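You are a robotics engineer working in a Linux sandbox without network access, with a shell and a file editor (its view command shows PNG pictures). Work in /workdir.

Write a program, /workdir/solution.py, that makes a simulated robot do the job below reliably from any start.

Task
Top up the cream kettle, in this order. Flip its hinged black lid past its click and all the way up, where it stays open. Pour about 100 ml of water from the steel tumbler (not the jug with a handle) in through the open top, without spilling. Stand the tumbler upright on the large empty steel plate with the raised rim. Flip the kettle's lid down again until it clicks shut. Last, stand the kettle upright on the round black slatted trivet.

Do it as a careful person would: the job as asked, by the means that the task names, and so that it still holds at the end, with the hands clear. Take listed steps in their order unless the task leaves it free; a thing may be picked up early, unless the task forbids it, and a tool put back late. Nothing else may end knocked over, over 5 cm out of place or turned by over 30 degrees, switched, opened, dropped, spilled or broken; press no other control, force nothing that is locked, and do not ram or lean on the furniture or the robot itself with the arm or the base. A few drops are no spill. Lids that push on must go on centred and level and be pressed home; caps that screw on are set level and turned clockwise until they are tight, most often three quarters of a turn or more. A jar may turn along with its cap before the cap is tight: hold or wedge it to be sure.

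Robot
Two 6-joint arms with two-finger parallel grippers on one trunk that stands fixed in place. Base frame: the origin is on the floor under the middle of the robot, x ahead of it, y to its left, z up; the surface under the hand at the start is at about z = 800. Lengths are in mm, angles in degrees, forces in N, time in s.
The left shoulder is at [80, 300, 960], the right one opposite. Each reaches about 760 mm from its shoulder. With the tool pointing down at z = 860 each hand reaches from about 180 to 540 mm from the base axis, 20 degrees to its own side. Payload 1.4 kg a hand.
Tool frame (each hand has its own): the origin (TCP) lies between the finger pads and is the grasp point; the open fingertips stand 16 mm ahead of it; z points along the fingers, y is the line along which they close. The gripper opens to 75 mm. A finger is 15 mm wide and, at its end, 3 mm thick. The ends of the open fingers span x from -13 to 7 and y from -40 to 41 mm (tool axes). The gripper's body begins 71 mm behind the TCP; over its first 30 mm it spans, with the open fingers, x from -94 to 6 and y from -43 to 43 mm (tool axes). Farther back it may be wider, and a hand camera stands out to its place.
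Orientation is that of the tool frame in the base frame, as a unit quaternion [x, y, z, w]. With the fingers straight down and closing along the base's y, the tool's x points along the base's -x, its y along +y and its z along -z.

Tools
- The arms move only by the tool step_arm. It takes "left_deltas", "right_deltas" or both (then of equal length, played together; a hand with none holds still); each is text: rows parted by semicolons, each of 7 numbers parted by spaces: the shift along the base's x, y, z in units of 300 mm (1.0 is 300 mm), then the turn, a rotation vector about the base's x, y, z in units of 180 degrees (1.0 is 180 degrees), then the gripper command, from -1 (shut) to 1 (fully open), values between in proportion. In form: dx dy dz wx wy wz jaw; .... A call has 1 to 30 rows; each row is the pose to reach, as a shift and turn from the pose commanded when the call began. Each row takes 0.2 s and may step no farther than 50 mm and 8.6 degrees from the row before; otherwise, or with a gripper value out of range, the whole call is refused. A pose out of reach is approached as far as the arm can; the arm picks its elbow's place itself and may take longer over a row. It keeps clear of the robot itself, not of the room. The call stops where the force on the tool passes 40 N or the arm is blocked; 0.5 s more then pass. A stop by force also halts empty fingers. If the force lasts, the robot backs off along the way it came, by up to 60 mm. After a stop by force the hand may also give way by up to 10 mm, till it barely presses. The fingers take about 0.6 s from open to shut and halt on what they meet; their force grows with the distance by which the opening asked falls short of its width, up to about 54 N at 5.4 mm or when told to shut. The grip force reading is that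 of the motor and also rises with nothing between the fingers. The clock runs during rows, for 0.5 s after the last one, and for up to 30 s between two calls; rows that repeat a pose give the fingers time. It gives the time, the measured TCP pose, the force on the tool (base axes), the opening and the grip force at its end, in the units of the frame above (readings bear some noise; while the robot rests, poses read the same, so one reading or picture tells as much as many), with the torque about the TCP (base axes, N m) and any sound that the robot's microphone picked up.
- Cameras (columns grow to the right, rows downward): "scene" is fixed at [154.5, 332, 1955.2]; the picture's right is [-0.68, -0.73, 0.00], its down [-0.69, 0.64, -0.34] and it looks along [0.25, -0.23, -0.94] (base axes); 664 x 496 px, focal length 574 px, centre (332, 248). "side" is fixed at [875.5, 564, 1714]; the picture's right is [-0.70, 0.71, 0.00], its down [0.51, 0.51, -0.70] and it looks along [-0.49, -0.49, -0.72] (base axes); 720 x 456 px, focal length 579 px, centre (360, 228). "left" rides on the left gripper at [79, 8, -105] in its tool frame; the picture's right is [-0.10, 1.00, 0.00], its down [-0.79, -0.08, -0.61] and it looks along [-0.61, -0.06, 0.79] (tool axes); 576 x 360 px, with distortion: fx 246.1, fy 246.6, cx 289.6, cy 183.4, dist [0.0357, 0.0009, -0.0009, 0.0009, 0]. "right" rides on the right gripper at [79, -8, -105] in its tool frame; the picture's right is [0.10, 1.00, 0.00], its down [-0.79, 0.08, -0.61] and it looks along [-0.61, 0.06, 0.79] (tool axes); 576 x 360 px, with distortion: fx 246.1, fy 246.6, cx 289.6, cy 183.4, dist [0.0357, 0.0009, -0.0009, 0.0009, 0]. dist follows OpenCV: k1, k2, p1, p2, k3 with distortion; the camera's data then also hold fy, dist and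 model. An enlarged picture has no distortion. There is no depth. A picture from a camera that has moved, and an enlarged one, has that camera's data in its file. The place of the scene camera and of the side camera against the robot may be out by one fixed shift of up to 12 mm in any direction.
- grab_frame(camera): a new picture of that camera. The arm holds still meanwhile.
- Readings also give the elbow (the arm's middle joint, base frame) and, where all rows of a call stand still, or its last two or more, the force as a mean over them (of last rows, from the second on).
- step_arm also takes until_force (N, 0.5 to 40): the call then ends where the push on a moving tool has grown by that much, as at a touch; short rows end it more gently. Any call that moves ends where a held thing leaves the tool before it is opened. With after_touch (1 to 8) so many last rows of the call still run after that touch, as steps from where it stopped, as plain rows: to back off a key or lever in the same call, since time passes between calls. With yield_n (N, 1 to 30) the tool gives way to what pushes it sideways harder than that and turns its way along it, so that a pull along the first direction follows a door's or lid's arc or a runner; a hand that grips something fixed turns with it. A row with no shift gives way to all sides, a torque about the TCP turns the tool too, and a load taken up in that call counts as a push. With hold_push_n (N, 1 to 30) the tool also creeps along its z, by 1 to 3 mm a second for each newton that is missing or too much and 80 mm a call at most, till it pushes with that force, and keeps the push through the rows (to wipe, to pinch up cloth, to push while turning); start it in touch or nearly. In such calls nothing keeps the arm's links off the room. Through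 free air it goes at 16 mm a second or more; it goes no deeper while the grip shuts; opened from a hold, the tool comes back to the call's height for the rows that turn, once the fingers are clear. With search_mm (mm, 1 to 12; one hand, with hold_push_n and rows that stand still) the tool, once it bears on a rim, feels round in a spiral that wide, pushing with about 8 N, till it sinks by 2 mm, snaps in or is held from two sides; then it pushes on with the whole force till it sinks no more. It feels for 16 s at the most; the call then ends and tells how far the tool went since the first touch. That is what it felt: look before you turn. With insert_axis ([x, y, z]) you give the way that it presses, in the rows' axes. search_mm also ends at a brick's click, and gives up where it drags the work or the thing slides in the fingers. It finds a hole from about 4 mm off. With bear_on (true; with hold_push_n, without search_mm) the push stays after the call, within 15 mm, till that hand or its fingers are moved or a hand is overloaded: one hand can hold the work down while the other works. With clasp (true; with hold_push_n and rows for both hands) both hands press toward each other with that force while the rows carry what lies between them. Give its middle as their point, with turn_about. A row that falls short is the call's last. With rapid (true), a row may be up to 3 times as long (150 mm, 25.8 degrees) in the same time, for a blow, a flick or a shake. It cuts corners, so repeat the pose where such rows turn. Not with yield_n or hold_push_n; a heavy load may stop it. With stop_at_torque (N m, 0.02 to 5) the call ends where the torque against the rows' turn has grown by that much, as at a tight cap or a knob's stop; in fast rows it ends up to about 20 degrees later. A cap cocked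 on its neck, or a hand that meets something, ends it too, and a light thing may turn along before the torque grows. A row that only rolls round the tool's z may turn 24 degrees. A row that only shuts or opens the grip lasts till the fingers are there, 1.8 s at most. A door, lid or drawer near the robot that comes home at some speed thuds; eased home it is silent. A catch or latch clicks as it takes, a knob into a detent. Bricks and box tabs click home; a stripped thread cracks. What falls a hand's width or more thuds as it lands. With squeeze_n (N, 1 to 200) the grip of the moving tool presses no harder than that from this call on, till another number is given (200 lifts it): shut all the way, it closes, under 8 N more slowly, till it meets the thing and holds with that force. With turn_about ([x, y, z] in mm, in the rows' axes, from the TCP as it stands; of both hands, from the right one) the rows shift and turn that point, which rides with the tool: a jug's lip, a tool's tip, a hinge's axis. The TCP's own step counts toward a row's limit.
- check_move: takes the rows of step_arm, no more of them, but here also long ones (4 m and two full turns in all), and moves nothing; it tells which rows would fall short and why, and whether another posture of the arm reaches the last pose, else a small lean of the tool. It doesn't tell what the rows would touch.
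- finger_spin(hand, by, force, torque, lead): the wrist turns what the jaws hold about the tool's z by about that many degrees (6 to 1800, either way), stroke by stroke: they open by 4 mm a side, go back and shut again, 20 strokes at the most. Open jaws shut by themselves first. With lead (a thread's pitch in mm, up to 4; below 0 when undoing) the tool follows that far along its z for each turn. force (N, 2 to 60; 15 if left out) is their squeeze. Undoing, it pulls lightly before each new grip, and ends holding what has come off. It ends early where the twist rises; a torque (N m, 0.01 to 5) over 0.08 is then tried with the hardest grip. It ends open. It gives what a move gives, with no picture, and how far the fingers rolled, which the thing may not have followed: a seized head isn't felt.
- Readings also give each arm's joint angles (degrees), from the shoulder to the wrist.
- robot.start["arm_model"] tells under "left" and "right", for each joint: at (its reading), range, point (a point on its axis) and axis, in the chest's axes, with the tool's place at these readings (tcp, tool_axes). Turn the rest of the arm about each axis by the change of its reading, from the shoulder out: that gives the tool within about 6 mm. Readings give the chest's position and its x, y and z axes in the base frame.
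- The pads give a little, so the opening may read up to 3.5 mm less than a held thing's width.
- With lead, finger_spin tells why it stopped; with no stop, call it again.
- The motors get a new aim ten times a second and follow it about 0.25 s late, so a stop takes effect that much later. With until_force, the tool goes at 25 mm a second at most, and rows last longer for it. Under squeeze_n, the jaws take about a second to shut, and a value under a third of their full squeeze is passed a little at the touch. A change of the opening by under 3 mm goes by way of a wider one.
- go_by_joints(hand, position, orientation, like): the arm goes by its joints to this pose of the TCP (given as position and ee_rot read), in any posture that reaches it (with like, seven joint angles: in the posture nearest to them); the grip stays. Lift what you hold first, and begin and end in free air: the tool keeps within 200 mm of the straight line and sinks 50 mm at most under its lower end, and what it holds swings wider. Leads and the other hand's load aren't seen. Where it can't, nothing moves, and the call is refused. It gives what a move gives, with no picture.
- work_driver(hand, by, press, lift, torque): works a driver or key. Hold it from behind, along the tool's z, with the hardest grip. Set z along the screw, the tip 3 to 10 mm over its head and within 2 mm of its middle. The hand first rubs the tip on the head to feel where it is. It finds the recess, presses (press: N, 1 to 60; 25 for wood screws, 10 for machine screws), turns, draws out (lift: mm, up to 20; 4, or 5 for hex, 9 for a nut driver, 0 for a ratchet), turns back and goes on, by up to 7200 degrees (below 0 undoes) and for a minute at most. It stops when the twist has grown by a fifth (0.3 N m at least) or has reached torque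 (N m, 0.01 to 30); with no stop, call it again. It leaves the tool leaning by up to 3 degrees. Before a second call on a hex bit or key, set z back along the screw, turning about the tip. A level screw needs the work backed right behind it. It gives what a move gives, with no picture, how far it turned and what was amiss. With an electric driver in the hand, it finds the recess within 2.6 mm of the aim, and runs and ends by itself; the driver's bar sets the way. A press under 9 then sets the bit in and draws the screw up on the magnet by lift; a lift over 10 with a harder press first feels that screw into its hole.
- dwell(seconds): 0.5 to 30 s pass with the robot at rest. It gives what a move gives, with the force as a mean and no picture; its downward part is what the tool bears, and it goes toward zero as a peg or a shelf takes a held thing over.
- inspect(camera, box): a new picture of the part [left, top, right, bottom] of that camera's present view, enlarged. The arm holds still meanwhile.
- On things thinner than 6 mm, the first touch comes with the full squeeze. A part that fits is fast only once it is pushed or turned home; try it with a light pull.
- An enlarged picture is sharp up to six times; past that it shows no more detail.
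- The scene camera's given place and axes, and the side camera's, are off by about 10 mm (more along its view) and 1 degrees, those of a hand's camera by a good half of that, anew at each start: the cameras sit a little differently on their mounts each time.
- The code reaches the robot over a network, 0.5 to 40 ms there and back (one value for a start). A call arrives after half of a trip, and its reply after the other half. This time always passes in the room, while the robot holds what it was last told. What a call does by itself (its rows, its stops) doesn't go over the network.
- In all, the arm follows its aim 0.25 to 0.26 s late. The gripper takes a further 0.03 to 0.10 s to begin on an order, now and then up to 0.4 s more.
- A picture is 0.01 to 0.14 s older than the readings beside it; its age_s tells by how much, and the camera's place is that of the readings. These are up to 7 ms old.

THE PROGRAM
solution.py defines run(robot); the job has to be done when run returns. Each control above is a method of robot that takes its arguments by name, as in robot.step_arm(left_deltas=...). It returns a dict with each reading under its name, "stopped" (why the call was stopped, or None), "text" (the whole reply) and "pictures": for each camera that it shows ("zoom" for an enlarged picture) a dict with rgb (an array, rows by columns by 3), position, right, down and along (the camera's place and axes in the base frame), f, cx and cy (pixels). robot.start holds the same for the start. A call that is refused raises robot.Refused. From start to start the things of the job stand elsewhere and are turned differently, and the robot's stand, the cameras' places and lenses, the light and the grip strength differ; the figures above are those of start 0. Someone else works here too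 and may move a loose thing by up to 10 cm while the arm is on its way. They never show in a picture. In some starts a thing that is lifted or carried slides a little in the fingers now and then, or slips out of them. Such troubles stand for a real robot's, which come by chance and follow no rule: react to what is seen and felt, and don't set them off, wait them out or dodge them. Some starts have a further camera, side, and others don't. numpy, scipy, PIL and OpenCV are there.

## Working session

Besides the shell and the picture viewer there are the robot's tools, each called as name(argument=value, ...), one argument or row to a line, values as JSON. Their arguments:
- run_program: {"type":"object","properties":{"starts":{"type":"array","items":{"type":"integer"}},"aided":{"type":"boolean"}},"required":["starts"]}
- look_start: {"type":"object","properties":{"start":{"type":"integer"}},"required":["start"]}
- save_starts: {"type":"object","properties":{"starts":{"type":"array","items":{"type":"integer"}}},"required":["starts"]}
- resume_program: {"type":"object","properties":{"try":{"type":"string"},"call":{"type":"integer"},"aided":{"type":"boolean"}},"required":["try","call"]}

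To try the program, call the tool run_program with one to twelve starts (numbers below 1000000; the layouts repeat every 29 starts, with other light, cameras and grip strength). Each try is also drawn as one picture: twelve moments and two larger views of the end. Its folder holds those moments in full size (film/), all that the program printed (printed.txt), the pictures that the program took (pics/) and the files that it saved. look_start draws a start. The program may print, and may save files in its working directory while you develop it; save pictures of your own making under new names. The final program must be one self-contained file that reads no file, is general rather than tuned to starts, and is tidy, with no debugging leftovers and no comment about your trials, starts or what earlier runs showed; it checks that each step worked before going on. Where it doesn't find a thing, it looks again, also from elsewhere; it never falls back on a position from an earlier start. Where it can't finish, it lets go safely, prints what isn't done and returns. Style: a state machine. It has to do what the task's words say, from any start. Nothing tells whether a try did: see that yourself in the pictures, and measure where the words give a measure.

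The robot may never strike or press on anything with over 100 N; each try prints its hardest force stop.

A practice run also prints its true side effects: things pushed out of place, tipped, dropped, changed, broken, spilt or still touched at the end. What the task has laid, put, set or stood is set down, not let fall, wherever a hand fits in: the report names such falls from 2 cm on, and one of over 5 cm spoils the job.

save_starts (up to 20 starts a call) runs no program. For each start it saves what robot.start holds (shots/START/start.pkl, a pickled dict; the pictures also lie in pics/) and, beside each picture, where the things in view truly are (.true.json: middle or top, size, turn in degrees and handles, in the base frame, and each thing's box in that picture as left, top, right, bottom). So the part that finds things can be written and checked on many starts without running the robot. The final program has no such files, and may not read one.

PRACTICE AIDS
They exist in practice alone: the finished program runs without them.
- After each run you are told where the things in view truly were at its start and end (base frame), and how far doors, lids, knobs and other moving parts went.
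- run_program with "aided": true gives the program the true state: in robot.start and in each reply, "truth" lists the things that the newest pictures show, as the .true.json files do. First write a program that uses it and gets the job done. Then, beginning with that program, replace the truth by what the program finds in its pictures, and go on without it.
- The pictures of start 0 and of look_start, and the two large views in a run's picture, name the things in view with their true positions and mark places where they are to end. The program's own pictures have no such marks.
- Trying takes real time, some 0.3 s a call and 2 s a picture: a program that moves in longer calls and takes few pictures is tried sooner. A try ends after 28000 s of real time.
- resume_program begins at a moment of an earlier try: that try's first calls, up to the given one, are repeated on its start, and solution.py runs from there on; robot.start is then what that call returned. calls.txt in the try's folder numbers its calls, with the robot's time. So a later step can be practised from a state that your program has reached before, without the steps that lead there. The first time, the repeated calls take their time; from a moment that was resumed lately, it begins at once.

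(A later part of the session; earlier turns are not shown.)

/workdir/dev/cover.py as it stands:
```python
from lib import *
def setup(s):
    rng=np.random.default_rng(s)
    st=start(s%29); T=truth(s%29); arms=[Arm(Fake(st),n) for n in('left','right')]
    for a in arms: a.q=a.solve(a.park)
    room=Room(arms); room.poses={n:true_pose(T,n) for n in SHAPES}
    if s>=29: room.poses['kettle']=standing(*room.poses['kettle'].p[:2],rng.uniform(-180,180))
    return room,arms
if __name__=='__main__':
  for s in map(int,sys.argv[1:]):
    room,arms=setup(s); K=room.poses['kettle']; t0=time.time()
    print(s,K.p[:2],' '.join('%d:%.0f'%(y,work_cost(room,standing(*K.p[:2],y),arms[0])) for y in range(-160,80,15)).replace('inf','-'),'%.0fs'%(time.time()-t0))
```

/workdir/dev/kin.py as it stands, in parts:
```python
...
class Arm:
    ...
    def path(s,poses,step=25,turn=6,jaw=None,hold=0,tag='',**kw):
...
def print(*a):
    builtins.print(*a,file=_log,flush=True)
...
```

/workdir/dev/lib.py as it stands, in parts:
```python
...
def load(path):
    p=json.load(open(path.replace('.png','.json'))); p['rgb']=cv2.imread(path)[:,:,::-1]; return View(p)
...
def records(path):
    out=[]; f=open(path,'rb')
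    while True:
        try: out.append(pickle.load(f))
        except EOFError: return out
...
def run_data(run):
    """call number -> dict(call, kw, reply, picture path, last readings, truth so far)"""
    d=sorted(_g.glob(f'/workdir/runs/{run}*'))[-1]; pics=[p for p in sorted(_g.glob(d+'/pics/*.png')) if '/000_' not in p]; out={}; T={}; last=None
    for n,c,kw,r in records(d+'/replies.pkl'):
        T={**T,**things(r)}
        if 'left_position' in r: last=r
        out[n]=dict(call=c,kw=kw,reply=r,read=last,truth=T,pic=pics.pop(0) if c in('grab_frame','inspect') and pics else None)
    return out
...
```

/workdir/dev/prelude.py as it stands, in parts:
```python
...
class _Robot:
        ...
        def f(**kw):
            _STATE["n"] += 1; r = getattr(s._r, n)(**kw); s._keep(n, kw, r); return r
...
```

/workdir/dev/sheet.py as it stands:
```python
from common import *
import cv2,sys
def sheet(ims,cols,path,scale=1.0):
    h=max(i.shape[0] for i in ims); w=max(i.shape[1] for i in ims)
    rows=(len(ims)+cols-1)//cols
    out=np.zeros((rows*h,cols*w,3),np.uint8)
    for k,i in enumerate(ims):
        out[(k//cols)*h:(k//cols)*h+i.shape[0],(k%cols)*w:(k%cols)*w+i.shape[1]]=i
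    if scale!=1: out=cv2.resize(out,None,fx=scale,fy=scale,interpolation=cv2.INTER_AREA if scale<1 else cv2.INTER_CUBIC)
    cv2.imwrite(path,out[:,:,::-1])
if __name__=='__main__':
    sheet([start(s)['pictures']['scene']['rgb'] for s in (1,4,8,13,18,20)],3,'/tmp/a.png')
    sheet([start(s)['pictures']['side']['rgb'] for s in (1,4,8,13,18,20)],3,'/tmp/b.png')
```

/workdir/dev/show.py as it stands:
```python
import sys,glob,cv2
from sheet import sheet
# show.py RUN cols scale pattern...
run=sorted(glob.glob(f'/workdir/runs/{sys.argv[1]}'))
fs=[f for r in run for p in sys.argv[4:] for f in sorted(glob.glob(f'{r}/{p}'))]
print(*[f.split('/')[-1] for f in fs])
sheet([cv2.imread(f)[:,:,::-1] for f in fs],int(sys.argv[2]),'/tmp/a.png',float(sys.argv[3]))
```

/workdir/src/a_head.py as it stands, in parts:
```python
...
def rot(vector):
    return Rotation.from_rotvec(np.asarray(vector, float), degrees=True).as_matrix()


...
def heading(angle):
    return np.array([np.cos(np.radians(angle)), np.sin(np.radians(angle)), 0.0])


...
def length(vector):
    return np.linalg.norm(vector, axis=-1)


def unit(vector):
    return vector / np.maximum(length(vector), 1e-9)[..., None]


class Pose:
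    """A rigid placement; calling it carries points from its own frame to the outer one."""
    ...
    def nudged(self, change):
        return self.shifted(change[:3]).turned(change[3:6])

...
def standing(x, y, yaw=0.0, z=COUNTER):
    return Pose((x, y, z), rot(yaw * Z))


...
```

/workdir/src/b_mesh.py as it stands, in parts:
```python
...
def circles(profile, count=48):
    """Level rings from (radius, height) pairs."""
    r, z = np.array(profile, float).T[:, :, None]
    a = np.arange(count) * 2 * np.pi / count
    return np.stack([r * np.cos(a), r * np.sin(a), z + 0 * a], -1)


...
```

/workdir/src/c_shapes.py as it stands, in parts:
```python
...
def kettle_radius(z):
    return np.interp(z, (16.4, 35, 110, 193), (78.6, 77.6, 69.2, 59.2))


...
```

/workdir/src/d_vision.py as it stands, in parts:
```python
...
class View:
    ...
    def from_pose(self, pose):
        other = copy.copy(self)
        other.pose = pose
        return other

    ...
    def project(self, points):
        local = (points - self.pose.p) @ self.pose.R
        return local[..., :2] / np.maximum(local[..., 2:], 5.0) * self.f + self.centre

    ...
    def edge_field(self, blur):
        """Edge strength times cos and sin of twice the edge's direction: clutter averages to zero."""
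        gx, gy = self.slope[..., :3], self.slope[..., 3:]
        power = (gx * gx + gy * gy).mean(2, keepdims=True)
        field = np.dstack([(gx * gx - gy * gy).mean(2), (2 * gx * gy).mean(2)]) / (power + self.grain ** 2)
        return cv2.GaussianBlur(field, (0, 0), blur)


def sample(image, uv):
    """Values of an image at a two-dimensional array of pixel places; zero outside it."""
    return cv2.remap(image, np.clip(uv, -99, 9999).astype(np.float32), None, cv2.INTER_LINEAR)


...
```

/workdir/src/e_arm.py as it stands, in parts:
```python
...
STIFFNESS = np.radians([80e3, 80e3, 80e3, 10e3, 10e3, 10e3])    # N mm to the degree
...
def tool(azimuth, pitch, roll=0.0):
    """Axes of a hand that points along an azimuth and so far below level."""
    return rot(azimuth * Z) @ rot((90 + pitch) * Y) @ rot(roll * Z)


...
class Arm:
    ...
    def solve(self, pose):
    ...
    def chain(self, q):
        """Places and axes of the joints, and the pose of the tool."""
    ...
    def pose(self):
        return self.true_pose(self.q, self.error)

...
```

```bash
cd /workdir && grep -v 'gap [45]' runs/020_start24/log.txt | cut -c1-210; sed -n '28,32p;42,44p' runs/019_start24/calls.txt
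```

```text
[3 76s] TRIAL 108 12 10 115 36.49 30.63
[5 80s] sight right kettle [-2.7 -1.6  0. ] [53.5]
[8 84s] at kettle [526.2  14.1 800.  -42.    0. ] TRUE [525.4  15.3 800.  -42.    0.   -0. ]
[9 86s]    mv r [621.6 -58.8 913.4] e [-0.4  0.6 -1.4] [-0.5 -1.1  0.7] F [-7.1 -2.3 -0.3] gap 22.8 w 
[9 86s] grip kettle [526.2  14.1 800.  -42.    0. ] TRUE [529.   17.3 798.  -42.    2.   -0. ]
[10 90s]    mv r [620.6 -53.7 968.5] e [-1.5  5.7  8.7] [ 2.1  2.6 -0.5] F [-0.6 -1.5 -0.4] gap 20.4 w 14 !! {'stopped': 'stopped in row 17 (right hand): the arm was blocked; the commanded pose is now the measu
[10 90s] the right arm was stopped: stopped in row 17 (right hand): the arm was blocked; the commanded pose is now the measured one
[11 93s]    mv r [628.7 -68.2 953.9] e [ 6.6 -8.8 39.1] [ 3.  -2.8  0.4] F [-1.5 -3.7  7.1] gap 20.4 w  !! {'stops so far': 1}
[14 96s] measure kettle [549.7 -14.4 800.  -64.3   0. ] sup 0.82 share 1.0 TRUE [548.2 -13.6 800.  -64.    0.   -0. ]
[14 96s] END cpu 0.62
28 51.0 s grab_frame
29 55.2 s step_arm
30 55.2 s grab_frame
31 55.2 s grab_frame
32 55.3 s grab_frame
42 75.5 s step_arm
43 75.5 s inspect
44 79.7 s step_arm
```

```bash
cd /workdir && python3 - <<'E'
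import sys; sys.path.insert(0,'dev')
from cover import *
room,arms=setup(24); R=arms[1]
D=run_data('020')
for n in (9,10,11,12): print(D[n]['truth']['kettle'],D[n]['reply']['right_position'])
print(D[10]['reply']['text'][-900:])
m=records('runs/020_start24/moves.pkl')[5]; print(m[1]-m[2],R.chain(m[1])[2].p,R.chain(m[2])[2].p,m[5])
d=run_data('011')[45]; v=load(d['pic']); v=v.from_pose(v.pose.nudged(np.r_[-7.6,4.3,-23.3,.3,.9,-.4])); K=standing(525,17.3,-82)
F=v.edge_field(.8); out=[]
for z in range(30,180,2):
    for r in np.arange(56,78,.5):
        P=K(circles([(r,z)],90)[0]); up=(996-P[:,2])/(v.pose.p[2]-P[:,2]); vis=length((P+up[:,None]*(v.pose.p-P)-K.p)[:,:2])<54
        uv=v.project(P); n=unit(uv-uv.mean(0)); f=sample(F,uv[None])[0]; a=f[:,0]*(n[:,0]**2-n[:,1]**2)+f[:,1]*2*n[:,0]*n[:,1]
        out.append((round((a*vis).sum()/max(vis.sum(),20),2),z,r,round(kettle_radius(z)-r,1)))
print(np.array(sorted(out)[::-1][:12]).tolist())
E
python3 dev/show.py '020*' 3 0.8 'film/0[789]*' 'film/1[01]*' 'f014*'
```

```text
{'name': 'kettle', 'centre': [551.0, -3.0, 899.0], 'size': [219.0, 156.0, 196.0], 'yaw': -42.0, 'tilt': 2, 'foot_top_z': [798.0, 1001.0], 'handles': [[620.0, -66.0, 913.0]]} [615.3, -45.8, 938.6]
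{'name': 'kettle', 'centre': [566.0, -6.0, 931.0], 'size': [219.0, 156.0, 196.0], 'yaw': -63.0, 'tilt': 30, 'foot_top_z': [782.0, 1081.0], 'handles': [[610.0, -78.0, 974.0]]} [612.8, -41.1, 993.1]
{'name': 'kettle', 'centre': [567.0, -20.0, 925.0], 'size': [219.0, 156.0, 196.0], 'yaw': -56.0, 'tilt': 21, 'foot_top_z': [787.0, 1063.0], 'handles': [[620.0, -91.0, 960.0]]} [620.6, -55.5, 979.0]
{'name': 'kettle', 'centre': [571.0, -24.0, 899.0], 'size': [219.0, 156.0, 196.0], 'yaw': -49.0, 'tilt': 0, 'foot_top_z': [800.0, 997.0], 'handles': [[632.0, -94.0, 914.0]]} [618.3, -56.0, 943.7]
time: 90.3
left_position: [244.9, 303.6, 1084.3]
left_ee_rot: [0.0, 0.9, 0.015, 0.435]
left_force: [-0.5, -0.1, -0.2]
left_torque: [-0.05, -0.04, -0.01]
left_finger_gap: 75.1
left_gripper_force: 0.0
left_joint angles: [1.0, -50.9, 0.0, 120.5, 58.8, 92.3, -0.1]
left_elbow: [-125.0, 303.1, 1127.0]
right_position: [612.8, -41.1, 993.1]
right_ee_rot: [-0.446, 0.617, 0.328, 0.559]
right_force: [-0.6, -1.5, -0.4]
right_torque: [0.1, -0.12, 0.11]
right_finger_gap: 20.4
right_gripper_force: 54.0
right_joint angles: [13.5, 39.9, 0.0, 82.5, -17.4, 38.1, -17.3]
right_elbow: [243.9, -256.0, 1163.0]
right joints allow a turn about the tool's z of: [130.0, -100.0]
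chest position: [0.1, 0.1, 960.0]
chest axes: [[1.0, 0.0, 0.0], [0.0, 1.0, 0.0], [0.0, 0.0, 1.0]]
stops so far: 1
stopped in row 17 (right hand): the arm was blocked; the commanded pose is now the measured one
[-0.2 -5.5 -3.  -6.8 -4.   4.4] [ 606.8  -35.1 1091.5] [612.8 -41.1 993.1] [ 0.  -0.4 -0.2 -0.6 -0.3  0.6]
[[0.6, 86.0, 72.0, -0.1], [0.6, 84.0, 72.5, -0.4], [0.59, 82.0, 73.0, -0.7], [0.59, 82.0, 72.5, -0.2], [0.59, 80.0, 73.5, -0.9], [0.59, 80.0, 73.0, -0.4], [0.59, 78.0, 73.5, -0.7], [0.58, 90.0, 71.0, 0.4], [0.58, 88.0, 71.5, 0.2], [0.58, 84.0, 72.0, 0.1], [0.58, 78.0, 74.0, -1.2], [0.58, 76.0, 74.5, -1.5]]
07_82s.png 08_90s.png 09_97s.png 10_97s.png 11_97s.png f014_kettle0.png
```

View /tmp/a.png

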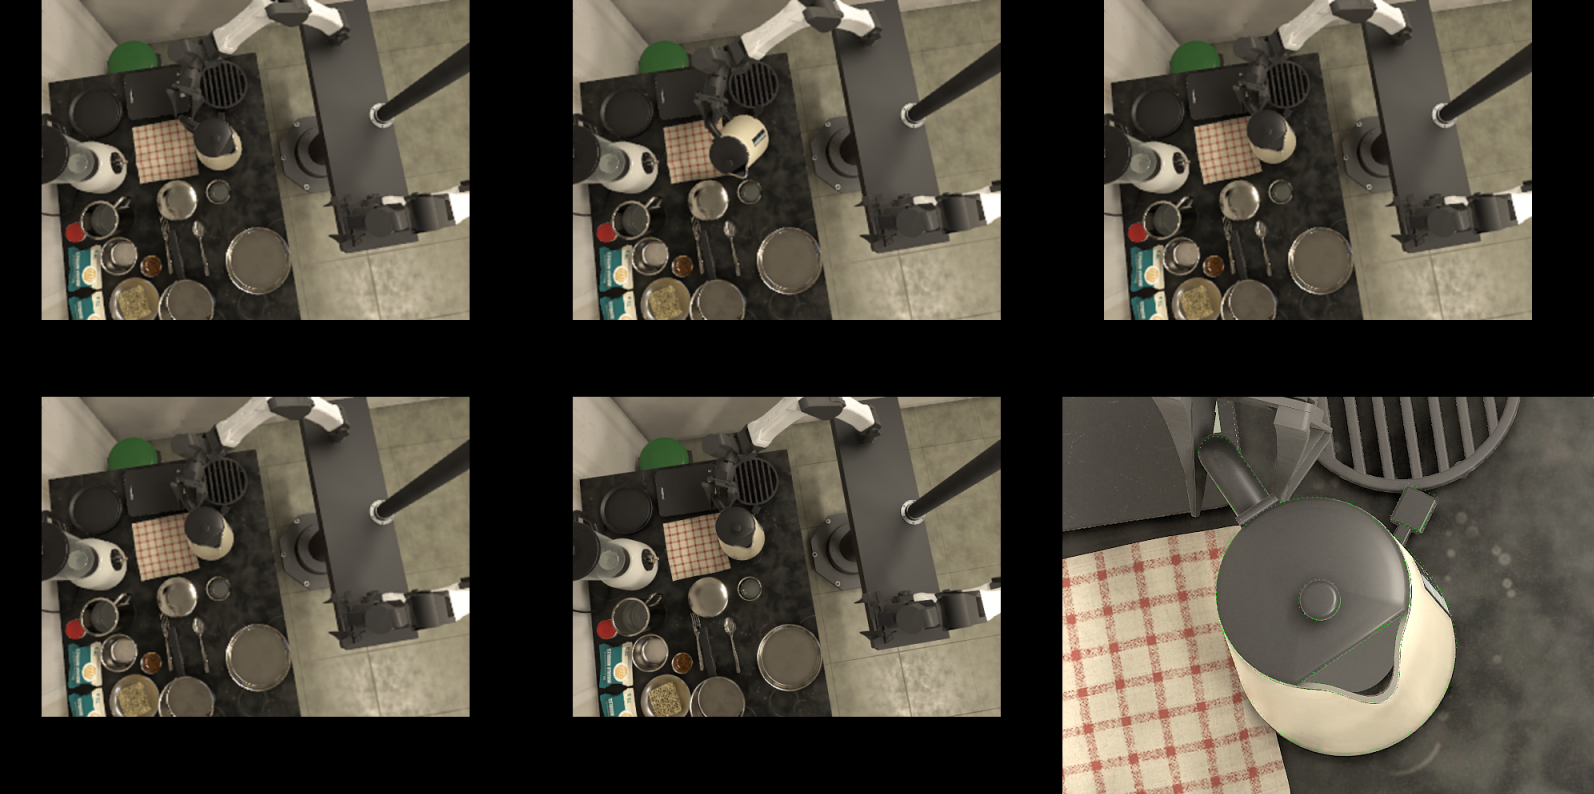

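```bash
cd /workdir && grep -E '^dz' runs/006_start5/log.txt | cut -c1-150; cat > /tmp/w.py <<'E'
import sys,re; sys.path.insert(0,'dev')
from cover import *
room,arms=setup(24); R=arms[1]
def vw(qc,q,edge,axis):
    P,A,H=R.chain(q); J=np.c_[np.cross(A,H.p-P),A].T
    dq=np.linalg.solve(J,np.r_[np.cross(axis,H.p-edge),axis])
    return dq,(qc-q)*STIFFNESS*dq
for l in open('runs/006_start5/log.txt'):
    if l.startswith('TRIAL'): yaw,c=(166,np.array([522.,-126,800])) if ' 8 ' in l[:16] else (157,np.array([505.,-115,800])); az=(172 if yaw==166 else 166)+270
    if l.startswith('dz'):
        p,e,er=[np.array(list(map(float,x.split()))) for x in re.findall(r'\[([^\]]*)\]',l)[:3]]
        C=Pose(p-e,tool(az,15)); M=Pose(p,rot(er)@C.R); qc,q=R.solve(C),R.solve(M)
        dq,t=vw(qc,q,c-70*heading(yaw),heading(yaw-90)); print(l[:4],qc-q,dq.round(2).tolist(),t.round(),t.sum().round())
M=records('runs/017_start24/moves.pkl')
for m in M[-12:-3]:
    dq,t=vw(m[1],m[2],np.array([535,80,800.]),heading(-98-90)); print(m[6],m[1]-m[2],dq.round(2).tolist(),t.round(),t.sum().round())
E
python3 /tmp/w.py
```

```text
dz15 t=12.1 r p=[ 426.7 -104.   931.5] e=[  4.2  -4.7 -11.9] er=[-1.1  0.9 -1.3] F=[ 2.1  0.7 -4.7] T=[ 0.37  0.09 -0.02] gap=22.8 g=57.2
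dz30 t=13.9 r p=[ 419.6 -105.2  934.9] e=[ -2.9  -5.9 -23.5] er=[-2.1  2.7 -1.3] F=[ 1.3  0.5 -8.2] T=[ 0.36 -0.12  0.1 ] gap=22.8 g=57.4
dz50 t=15.8 r p=[ 414.5 -106.4  945.6] e=[ -8.   -7.1 -32.8] er=[-2.7  5.6 -1.4] F=[ 0.8 -0.  -9.6] T=[0.32 0.02 0.27] gap=22.8 g=57.1
dz80 t=17.9 r p=[ 407.5 -107.6  962.4] e=[-15.   -8.3 -46. ] er=[-3.9 10.9 -2.4] F=[  0.5  -0.1 -11. ] T=[0.32 0.35 0.14] gap=22.8 g=57.2
dz60 t=25.4 r p=[ 409.  -106.9  958.9] e=[-13.5  -7.6 -29.5] er=[-3.5  9.7 -2.6] F=[ 1.3 -2.1 -3.2] T=[-0.05  0.38 -0.18] gap=22.8 g=56.7
dz30 t=27.5 r p=[ 414.9 -105.6  943.2] e=[ -7.6  -6.3 -15.2] er=[-2.6  5.2 -2.1] F=[-1.7 -1.5 -0.2] T=[-0.09  0.12 -0.25] gap=22.8 g=57.1
dz0 t=29.6 r p=[ 419.7 -102.2  931.8] e=[-2.8 -2.9  3.4] er=[-0.6  1.9 -1.1] F=[-1.9 -2.9  5.4] T=[-0.23  0.24 -0.28] gap=22.8 g=57.3
dz15 t=40.7 r p=[411.1 -72.6 925.9] e=[ -0.3  -6.8 -19.9] er=[-1.7  3.1 -2. ] F=[ 2.3 -0.4 -8. ] T=[ 0.48 -0.13  0.  ] gap=22.8 g=57.4
dz30 t=42.4 r p=[405.9 -73.1 931.8] e=[ -5.5  -7.3 -29. ] er=[-2.5  4.8 -1.9] F=[ 1.2 -0.2 -8.9] T=[ 0.36 -0.09  0.12] gap=22.8 g=56.5
dz50 t=44.4 r p=[399.8 -74.8 941.8] e=[-11.6  -9.  -39. ] er=[-3.2  7.8 -1.9] F=[ 0.5 -0.4 -9.6] T=[0.36 0.02 0.15] gap=22.8 g=57.1
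dz80 t=46.5 r p=[391.7 -75.9 957.1] e=[-19.7 -10.1 -53.7] er=[-4.1 12.8 -2.3] F=[ -0.6  -0.3 -11.8] T=[0.37 0.32 0.11] gap=22.8 g=56.6
dz60 t=53.9 r p=[392.  -75.4 953.9] e=[-19.4  -9.6 -36.9] er=[-3.4 11.7 -2.4] F=[-0.2 -2.2 -2.4] T=[-0.04  0.5  -0.17] gap=22.8 g=57.3
dz30 t=56.0 r p=[401.9 -72.5 939.1] e=[ -9.5  -6.7 -21.7] er=[-2.4  7.1 -2.1] F=[-1.4 -1.3 -0.1] T=[-0.04  0.2  -0.22] gap=22.8 g=57.5
dz0 t=58.1 r p=[407.6 -70.2 925.7] e=[-3.8 -4.4 -5.1] er=[-1.3  3.1 -1.3] F=[-2.4 -1.8  3.7] T=[-0.38  0.18 -0.33] gap=22.8 g=56.5
dz15 [ 0.5 -1.5 -0.   0.2 -1.3  0.3] [-0.24, 0.35, -1.39, 1.72, -0.44, 0.26] [-158. -763.   70.   73.   96.   14.] -668.0
dz30 [ 0.3 -1.9 -1.2 -1.  -1.9  1.2] [-0.25, 0.42, -1.47, 1.8, -0.45, 0.19] [ -109. -1093.  2476.  -324.   148.    40.] 1138.0
dz50 [ 0.3 -2.5 -1.5 -3.1 -2.1  1.2] [-0.27, 0.55, -1.59, 1.87, -0.46, 0.1] [ -123. -1948.  3259.  -998.   167.    21.] 379.0
dz80 [ 0.1 -3.3 -2.  -5.6 -3.1 -0.5] [-0.29, 0.75, -1.77, 1.96, -0.48, -0.02] [  -57. -3434.  4928. -1917.   266.     2.] -213.0
dz60 [ 0.1 -1.7 -0.5 -6.8 -3.2 -1.2] [-0.29, 0.69, -1.72, 1.93, -0.48, 0.02] [  -37. -1632.  1166. -2294.   266.    -5.] -2536.0
dz30 [ 0.1 -0.2 -0.3 -4.7 -2.7 -0.4] [-0.27, 0.5, -1.55, 1.84, -0.47, 0.14] [  -48.  -145.   661. -1502.   216.    -9.] -827.0
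dz0  [ 0.2  1.3  0.1 -2.4 -0.9 -1. ] [-0.25, 0.33, -1.38, 1.73, -0.44, 0.27] [ -66.  593. -269. -737.   67.  -49.] -461.0
dz15 [ 0.5 -1.7 -0.8 -0.8 -1.7 -0.1] [-0.41, 0.13, -1.05, 1.26, -0.68, 0.55] [-270. -304. 1144. -186.  205.  -12.] 577.0
dz30 [ 0.2 -2.1 -1.4 -1.9 -2.   0.2] [-0.44, 0.2, -1.12, 1.31, -0.71, 0.48] [-150. -566. 2244. -447.  246.   15.] 1341.0
dz50 [ 0.3 -2.5 -1.9 -3.9 -1.9 -0.1] [-0.46, 0.31, -1.22, 1.37, -0.74, 0.39] [ -189. -1073.  3266.  -945.   243.    -5.] 1296.0
dz80 [ 0.2 -3.2 -2.6 -6.4 -2.  -1.5] [-0.5, 0.48, -1.37, 1.45, -0.79, 0.26] [ -117. -2167.  5004. -1625.   278.   -66.] 1307.0
dz60 [ 0.2 -1.4 -1.4 -7.8 -1.9 -2. ] [-0.49, 0.43, -1.32, 1.42, -0.78, 0.31] [ -123.  -815.  2555. -1924.   258.  -110.] -158.0
dz30 [ 0.1 -0.7 -0.4 -5.3 -1.9 -1.3] [-0.45, 0.26, -1.18, 1.33, -0.73, 0.45] [  -75.  -266.   654. -1232.   240.   -99.] -779.0
dz0  [ 0.2  0.7  0.2 -3.9 -1.2 -0.4] [-0.42, 0.11, -1.04, 1.25, -0.68, 0.56] [ -94.  104. -221. -844.  141.  -37.] -950.0
6 [-0.  -3.1 -1.5 -4.5 -2.5  2.1] [0.48, -0.55, -1.13, 3.36, 0.8, -1.52] [  -32.  2398.  2416. -2663.  -347.  -559.] 1214.0
8 [-0.1 -4.  -2.2 -5.7 -3.9  1.7] [0.49, -0.54, -1.14, 3.33, 0.81, -1.49] [  -39.  3033.  3499. -3296.  -543.  -439.] 2215.0
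9 [-0.1 -4.3 -2.6 -6.7 -4.6  1.7] [0.5, -0.5, -1.17, 3.3, 0.82, -1.46] [  -61.  3055.  4246. -3877.  -653.  -434.] 2276.0
10 [-0.2 -4.3 -2.9 -7.  -4.8  1.4] [0.53, -0.43, -1.27, 3.34, 0.84, -1.48] [ -146.  2547.  5185. -4104.  -694.  -366.] 2422.0
10 [-0.1 -4.2 -3.  -7.1 -4.7  1. ] [0.56, -0.33, -1.38, 3.33, 0.87, -1.46] [  -87.  1940.  5723. -4119.  -710.  -266.] 2482.0
9 [-0.2 -1.2 -1.2 -6.2 -3.3  0.1] [0.53, -0.49, -1.25, 3.55, 0.79, -1.65] [ -131.   825.  2028. -3841.  -453.   -40.] -1612.0
6 [ 0.2 -0.2 -0.1 -2.7 -0.3 -0.6] [0.52, -0.57, -1.21, 3.74, 0.76, -1.81] [  156.   136.   224. -1742.   -34.   193.] -1068.0
3 [ 0.4  0.7  0.3 -0.2  1.2 -0.5] [0.51, -0.58, -1.2, 3.73, 0.77, -1.79] [ 254. -599. -551. -123.  156.  144.] -719.0
0 [ 0.4  0.1  0.2 -0.1  1.2  0.9] [0.47, -0.62, -1.09, 3.45, 0.8, -1.58] [ 287.  -59. -331.  -52.  161. -257.] -250.0
```

```bash
cd /workdir && wc -l src/* dev/* && cat src/a_head.py src/b_mesh.py src/c_shapes.py
```

```text
   115 src/a_head.py
    90 src/b_mesh.py
    84 src/c_shapes.py
   203 src/d_vision.py
   202 src/e_arm.py
    97 src/f_room.py
   204 src/g_plans.py
    39 src/h_search.py
   178 src/i_eyes.py
    24 src/j_water.py
   184 src/k_job.py
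     8 dev/build.sh
     9 dev/common.py
    12 dev/cover.py
     8 dev/ed.py
     2 dev/exp.sh
     4 dev/fingers.pkl
   248 dev/hand_err.pkl
    20 dev/hand_err.py
    95 dev/kin.py
    57 dev/lib.py
    46 dev/prelude.py
    64 dev/shape.pkl
    44 dev/shape_all.py
    24 dev/shape_f.py
    27 dev/shape_k.py
    49 dev/shape_k2.py
    30 dev/shape_stand.py
    13 dev/sheet.py
     7 dev/show.py
    11 dev/t_search.py
     8 dev/view.py
    22 dev/vis0.py
  2228 total
"""Top up the kettle: open its lid, pour from the tumbler, put the tumbler on the plate,
shut the lid and stand the kettle on the trivet.

Things are found by fitting the outlines of their shapes to edges in the pictures. Moves are
planned on the arm's joints against those shapes. Lengths are in mm, angles in degrees.
"""
import copy
import heapq
from dataclasses import dataclass, replace
from functools import lru_cache
from itertools import count, product

import cv2
import numpy as np
from scipy import ndimage
from scipy.optimize import least_squares
from scipy.spatial import cKDTree
from scipy.spatial.transform import Rotation

X, Y, Z = np.eye(3)
COUNTER = 800.0


class Trouble(Exception):
    """A step did not work out."""


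class OutOfReach(Trouble):
    """No arm has room for a step as things stand."""


# ---------------------------------------------------------------- geometry

def rot(vector):
    return Rotation.from_rotvec(np.asarray(vector, float), degrees=True).as_matrix()


def turn_of(matrix):
    return Rotation.from_matrix(matrix).as_rotvec(degrees=True)


def heading(angle):
    return np.array([np.cos(np.radians(angle)), np.sin(np.radians(angle)), 0.0])


def bearing(vector):
    return np.degrees(np.arctan2(vector[1], vector[0]))


def wrap(angle):
    return (angle + 180.0) % 360.0 - 180.0


def length(vector):
    return np.linalg.norm(vector, axis=-1)


def unit(vector):
    return vector / np.maximum(length(vector), 1e-9)[..., None]


class Pose:
    """A rigid placement; calling it carries points from its own frame to the outer one."""

    def __init__(self, p=(0.0, 0.0, 0.0), R=np.eye(3)):
        self.p, self.R = np.array(p, float), R

    def __call__(self, points):
        return np.asarray(points, float) @ self.R.T + self.p

    def __matmul__(self, other):
        return Pose(self(other.p), self.R @ other.R)

    def inverse(self):
        return Pose(-self.p @ self.R, self.R.T)

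    def shifted(self, shift):
        return Pose(self.p + shift, self.R)

    def turned(self, turn, about=None):
        about = self.p if about is None else about
        R = rot(turn)
        return Pose(about + R @ (self.p - about), R @ self.R)

    def nudged(self, change):
        return self.shifted(change[:3]).turned(change[3:6])

    def toward(self, other, share):
        return Pose(self.p + share * (other.p - self.p),
                    rot(share * turn_of(other.R @ self.R.T)) @ self.R)

    @property
    def yaw(self):
        return bearing(self.R[:, 0])

    @property
    def tilt(self):
        return np.degrees(np.arccos(np.clip(self.R[2, 2], -1.0, 1.0)))


def standing(x, y, yaw=0.0, z=COUNTER):
    return Pose((x, y, z), rot(yaw * Z))


def slid(pose, change):
    """A standing pose after a shift along x and y and a turn about z."""
    return pose.shifted((change[0], change[1], 0.0)).turned(change[2] * Z)


def grid(half, step):
    """Level shifts that fill a square."""
    ticks = np.arange(-half, half + step / 2, step)
    return np.array([(x, y, 0.0) for x in ticks for y in ticks])


# ---------------------------------------------------------------- meshes

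@dataclass
class Mesh:
    """Quads, and for each edge its two ends, its two quads and whether it always shows."""
    points: np.ndarray
    quads: np.ndarray
    ends: np.ndarray
    sides: np.ndarray
    marked: np.ndarray

    def __add__(self, other):
        n, f = len(self.points), len(self.quads)
        return Mesh(np.vstack([self.points, other.points]), np.vstack([self.quads, other.quads + n]),
                    np.vstack([self.ends, other.ends + n]), np.vstack([self.sides, other.sides + f]),
                    np.concatenate([self.marked, other.marked]))

    def placed(self, pose):
        return replace(self, points=pose(self.points))


def joined(meshes):
    meshes = list(meshes)
    return sum(meshes[1:], meshes[0]) if meshes else None


def skin(rings, marks=(), ribs=False):
    """The surface through closed rings of points; marked rings (and ribs) are visible creases."""
    n, m = rings.shape[:2]
    point = np.arange(n * m).reshape(n, m)
    beside = np.roll(point, -1, 1)
    quad = point[:-1]
    padded = np.vstack([quad[:1], quad, quad[-1:]])

    def table(*columns):
        return np.stack(columns, -1).reshape(-1, len(columns))

    return Mesh(rings.reshape(-1, 3).astype(float), table(point[:-1], beside[:-1], beside[1:], point[1:]),
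                np.vstack([table(point, beside), table(point[:-1], point[1:])]),
                np.vstack([table(padded[:-1], padded[1:]), table(quad, np.roll(quad, 1, 1))]),
                np.concatenate([np.repeat(np.isin(np.arange(n), marks), m), np.full(quad.size, ribs)]))


def circles(profile, count=48):
    """Level rings from (radius, height) pairs."""
    r, z = np.array(profile, float).T[:, :, None]
    a = np.arange(count) * 2 * np.pi / count
    return np.stack([r * np.cos(a), r * np.sin(a), z + 0 * a], -1)


def tube(path, radius):
    """Rings round a path of (x, z) pairs in the plane y = 0."""
    path = np.insert(np.array(path, float), 1, 0.0, 1)
    across = np.cross(unit(np.gradient(path, axis=0)), Y)
    a = np.arange(16)[:, None] * np.pi / 8
    return path[:, None] + radius * (np.cos(a) * across[:, None] + np.sin(a) * Y)


def rounded(path):
    """A path with its corners cut smooth."""
    path = np.array(path, float)
    for _ in range(2):
        cuts = np.stack([0.75 * path[:-1] + 0.25 * path[1:], 0.25 * path[:-1] + 0.75 * path[1:]], 1)
        path = np.vstack([path[:1], cuts.reshape(-1, 2)[1:-1], path[-1:]])
    return path


def prism(outline, low, high):
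    """An upright block on a convex outline of (x, y) pairs."""
    outline = np.array(outline, float)
    middle = 0 * outline + outline.mean(0)
    levels = ((middle, low), (outline, low), (outline, high), (middle, high))
    return skin(np.array([np.insert(xy, 2, z, 1) for xy, z in levels]), (1, 2))


def box(low, high):
    return prism([(low[0], low[1]), (high[0], low[1]), (high[0], high[1]), (low[0], high[1])], low[2], high[2])


def cloud(mesh, spacing):
    """Points spread over a mesh, about so far apart."""
    patches = []
    for a, b, c, d in mesh.points[mesh.quads]:
        u = np.linspace(0, 1, int(2 * max(length(b - a), length(c - d)) / spacing) + 2)[:, None]
        v = np.linspace(0, 1, int(2 * max(length(d - a), length(c - b)) / spacing) + 2)[:, None, None]
        patches.append(((1 - v) * (a + u * (b - a)) + v * (d + u * (c - d))).reshape(-1, 3))
    points = np.vstack(patches)
    return points[np.unique(np.round(points / spacing), axis=0, return_index=True)[1]]


# ---------------------------------------------------------------- shapes

# The kettle's frame stands on its axis, with x toward the handle and the hinge.
HINGE = np.array([61.7, 0.0, 199.0])
KNOB = np.array([-13.2, 0.0, 222.5])
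HANDLE_X = 122.0
MOUTH = 196.0
LID_OPEN = 82.0
TUMBLER_HEIGHT = 96.0
LIP_RADIUS = 38.0
PLATE_FLOOR = 5.0
TRIVET_TOP = 18.0


def kettle_radius(z):
    return np.interp(z, (16.4, 35, 110, 193), (78.6, 77.6, 69.2, 59.2))


def kettle_body(spout):
    wall = [(kettle_radius(z), z) for z in (16.4, 35, 110, 150, 165, 178, 187, 193, MOUTH)]
    rings = circles([(70, 0)] + wall + [(55.7, MOUTH), (57.2, 184), (0, 149)], 72)
    aside = 180 - np.abs(np.degrees(np.arctan2(rings[..., 1], rings[..., 0])))
    bulge = spout * np.exp(-(aside / 18) ** 2) * np.clip((rings[..., 2] - 149) / 47, 0, 1) ** 2
    rings[..., :2] += unit(rings[..., :2]) * bulge[..., None]
    return skin(rings, (1, 8))


def kettle_window():
    corners = np.array([(x, 0.5 - kettle_radius(z), z) for x, z in ((-14.3, 45), (14.3, 45), (14.3, 146), (-14.3, 146))])
    return skin(np.array([corners, 0 * corners + corners.mean(0)]), (0,))


def kettle_lid():
    dome = circles([(0, 191.3), (52, 191.3), (52, 197), (59, 197), (58, 201), (40, 205.3), (20, 208.5), (0, 209.3)])
    dome[..., 0] = np.maximum(dome[..., 0], -42.2)
    knob = circles([(5, 205), (5, 218.2), (10.4, 218.7), (12.3, 221.2), (12.3, 223.3), (9.4, 226.3), (0, 227.2)], 24)
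    return skin(dome) + skin(knob + KNOB[0] * X)


def trivet_slat(y):
    half = np.sqrt(81 ** 2 - y ** 2)
    return box((-half, y - 4, 13.3), (half, y + 4, 17.3))


def stand_shape():
    a, b = 224.4, 92.3
    return (box((-78.9, -432.8, 795.9), (163.3, 432.8, 858.1))
            + skin(circles([(43.6, 858.1), (43.6, 862.6), (25.5, 862.6), (25.5, 1500)], 24) - 46 * X, (1,))
            + prism([(a, -b), (a, b), (b, a), (-b, a), (-a, b), (-a, -b), (-b, -a), (b, -a)], 0, 45)
            + skin(circles([(84.1, 130), (84.1, 795.9)], 32)))


def finger_shape():
    sections = [(16, -3.9, 5.6, 0.2, 2.7), (12, -8.4, 6.2, 0.1, 3.4), (0, -18.6, 5.9, 0.2, 5.5),
                (-15, -32.5, 6.6, 1.2, 8.5), (-30, -46.2, 6.3, 2.1, 15.3), (-50, -72, 6.1, 3, 23.8),
                (-66, -94, 5, 4, 24.8)]
    rings = np.array([[(x0, y0, z), (x0, y1, z), (x1, y1, z), (x1, y0, z)] for z, x0, x1, y0, y1 in sections])
    return np.concatenate([0 * rings[:1] + rings[0].mean(0), rings])


def fingers(gap):
    rings = finger_shape() + gap / 2 * Y
    return skin(rings) + skin(rings[:, ::-1] * (1, -1, 1))


def lid_pose(angle):
    return Pose().turned(angle * Y, HINGE)


HANDLE = skin(tube(rounded([(57, 177), (101, 182), (121, 165), (122.6, 113), (126, 60), (105, 42), (72, 37)]), 11.5))
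SWITCH = box((97.4, -12, 19), (125.7, 12, 26)).placed(Pose(R=rot(-60.2 * Z)))
LID = kettle_lid()
PALM = box((-95, -75, -100), (7, 75, -56))
STAND = stand_shape()
TRIVET_RING = skin(circles([(80.9, 11.3), (90, 11.3), (90, 16.3), (80.9, 16.3), (80.9, 11.3)], 64))
SHAPES = {
    "kettle": kettle_body(21.3) + kettle_window() + HANDLE + SWITCH,
    "tumbler": skin(circles([(0, 0), (24, 0), (27, 4), (35.5, 91), (39, 95.3), (37.5, TUMBLER_HEIGHT),
                             (35.1, 95), (26, 4), (0, 3)]), (6,)),
    "plate": skin(circles([(96, 0), (105.3, 18), (108.3, 21.6), (104.3, 21), (93.7, 4), (0, 4)], 64), (4,)),
    "trivet": TRIVET_RING + joined(trivet_slat(20.3 * k) for k in range(-3, 4)),
}
```

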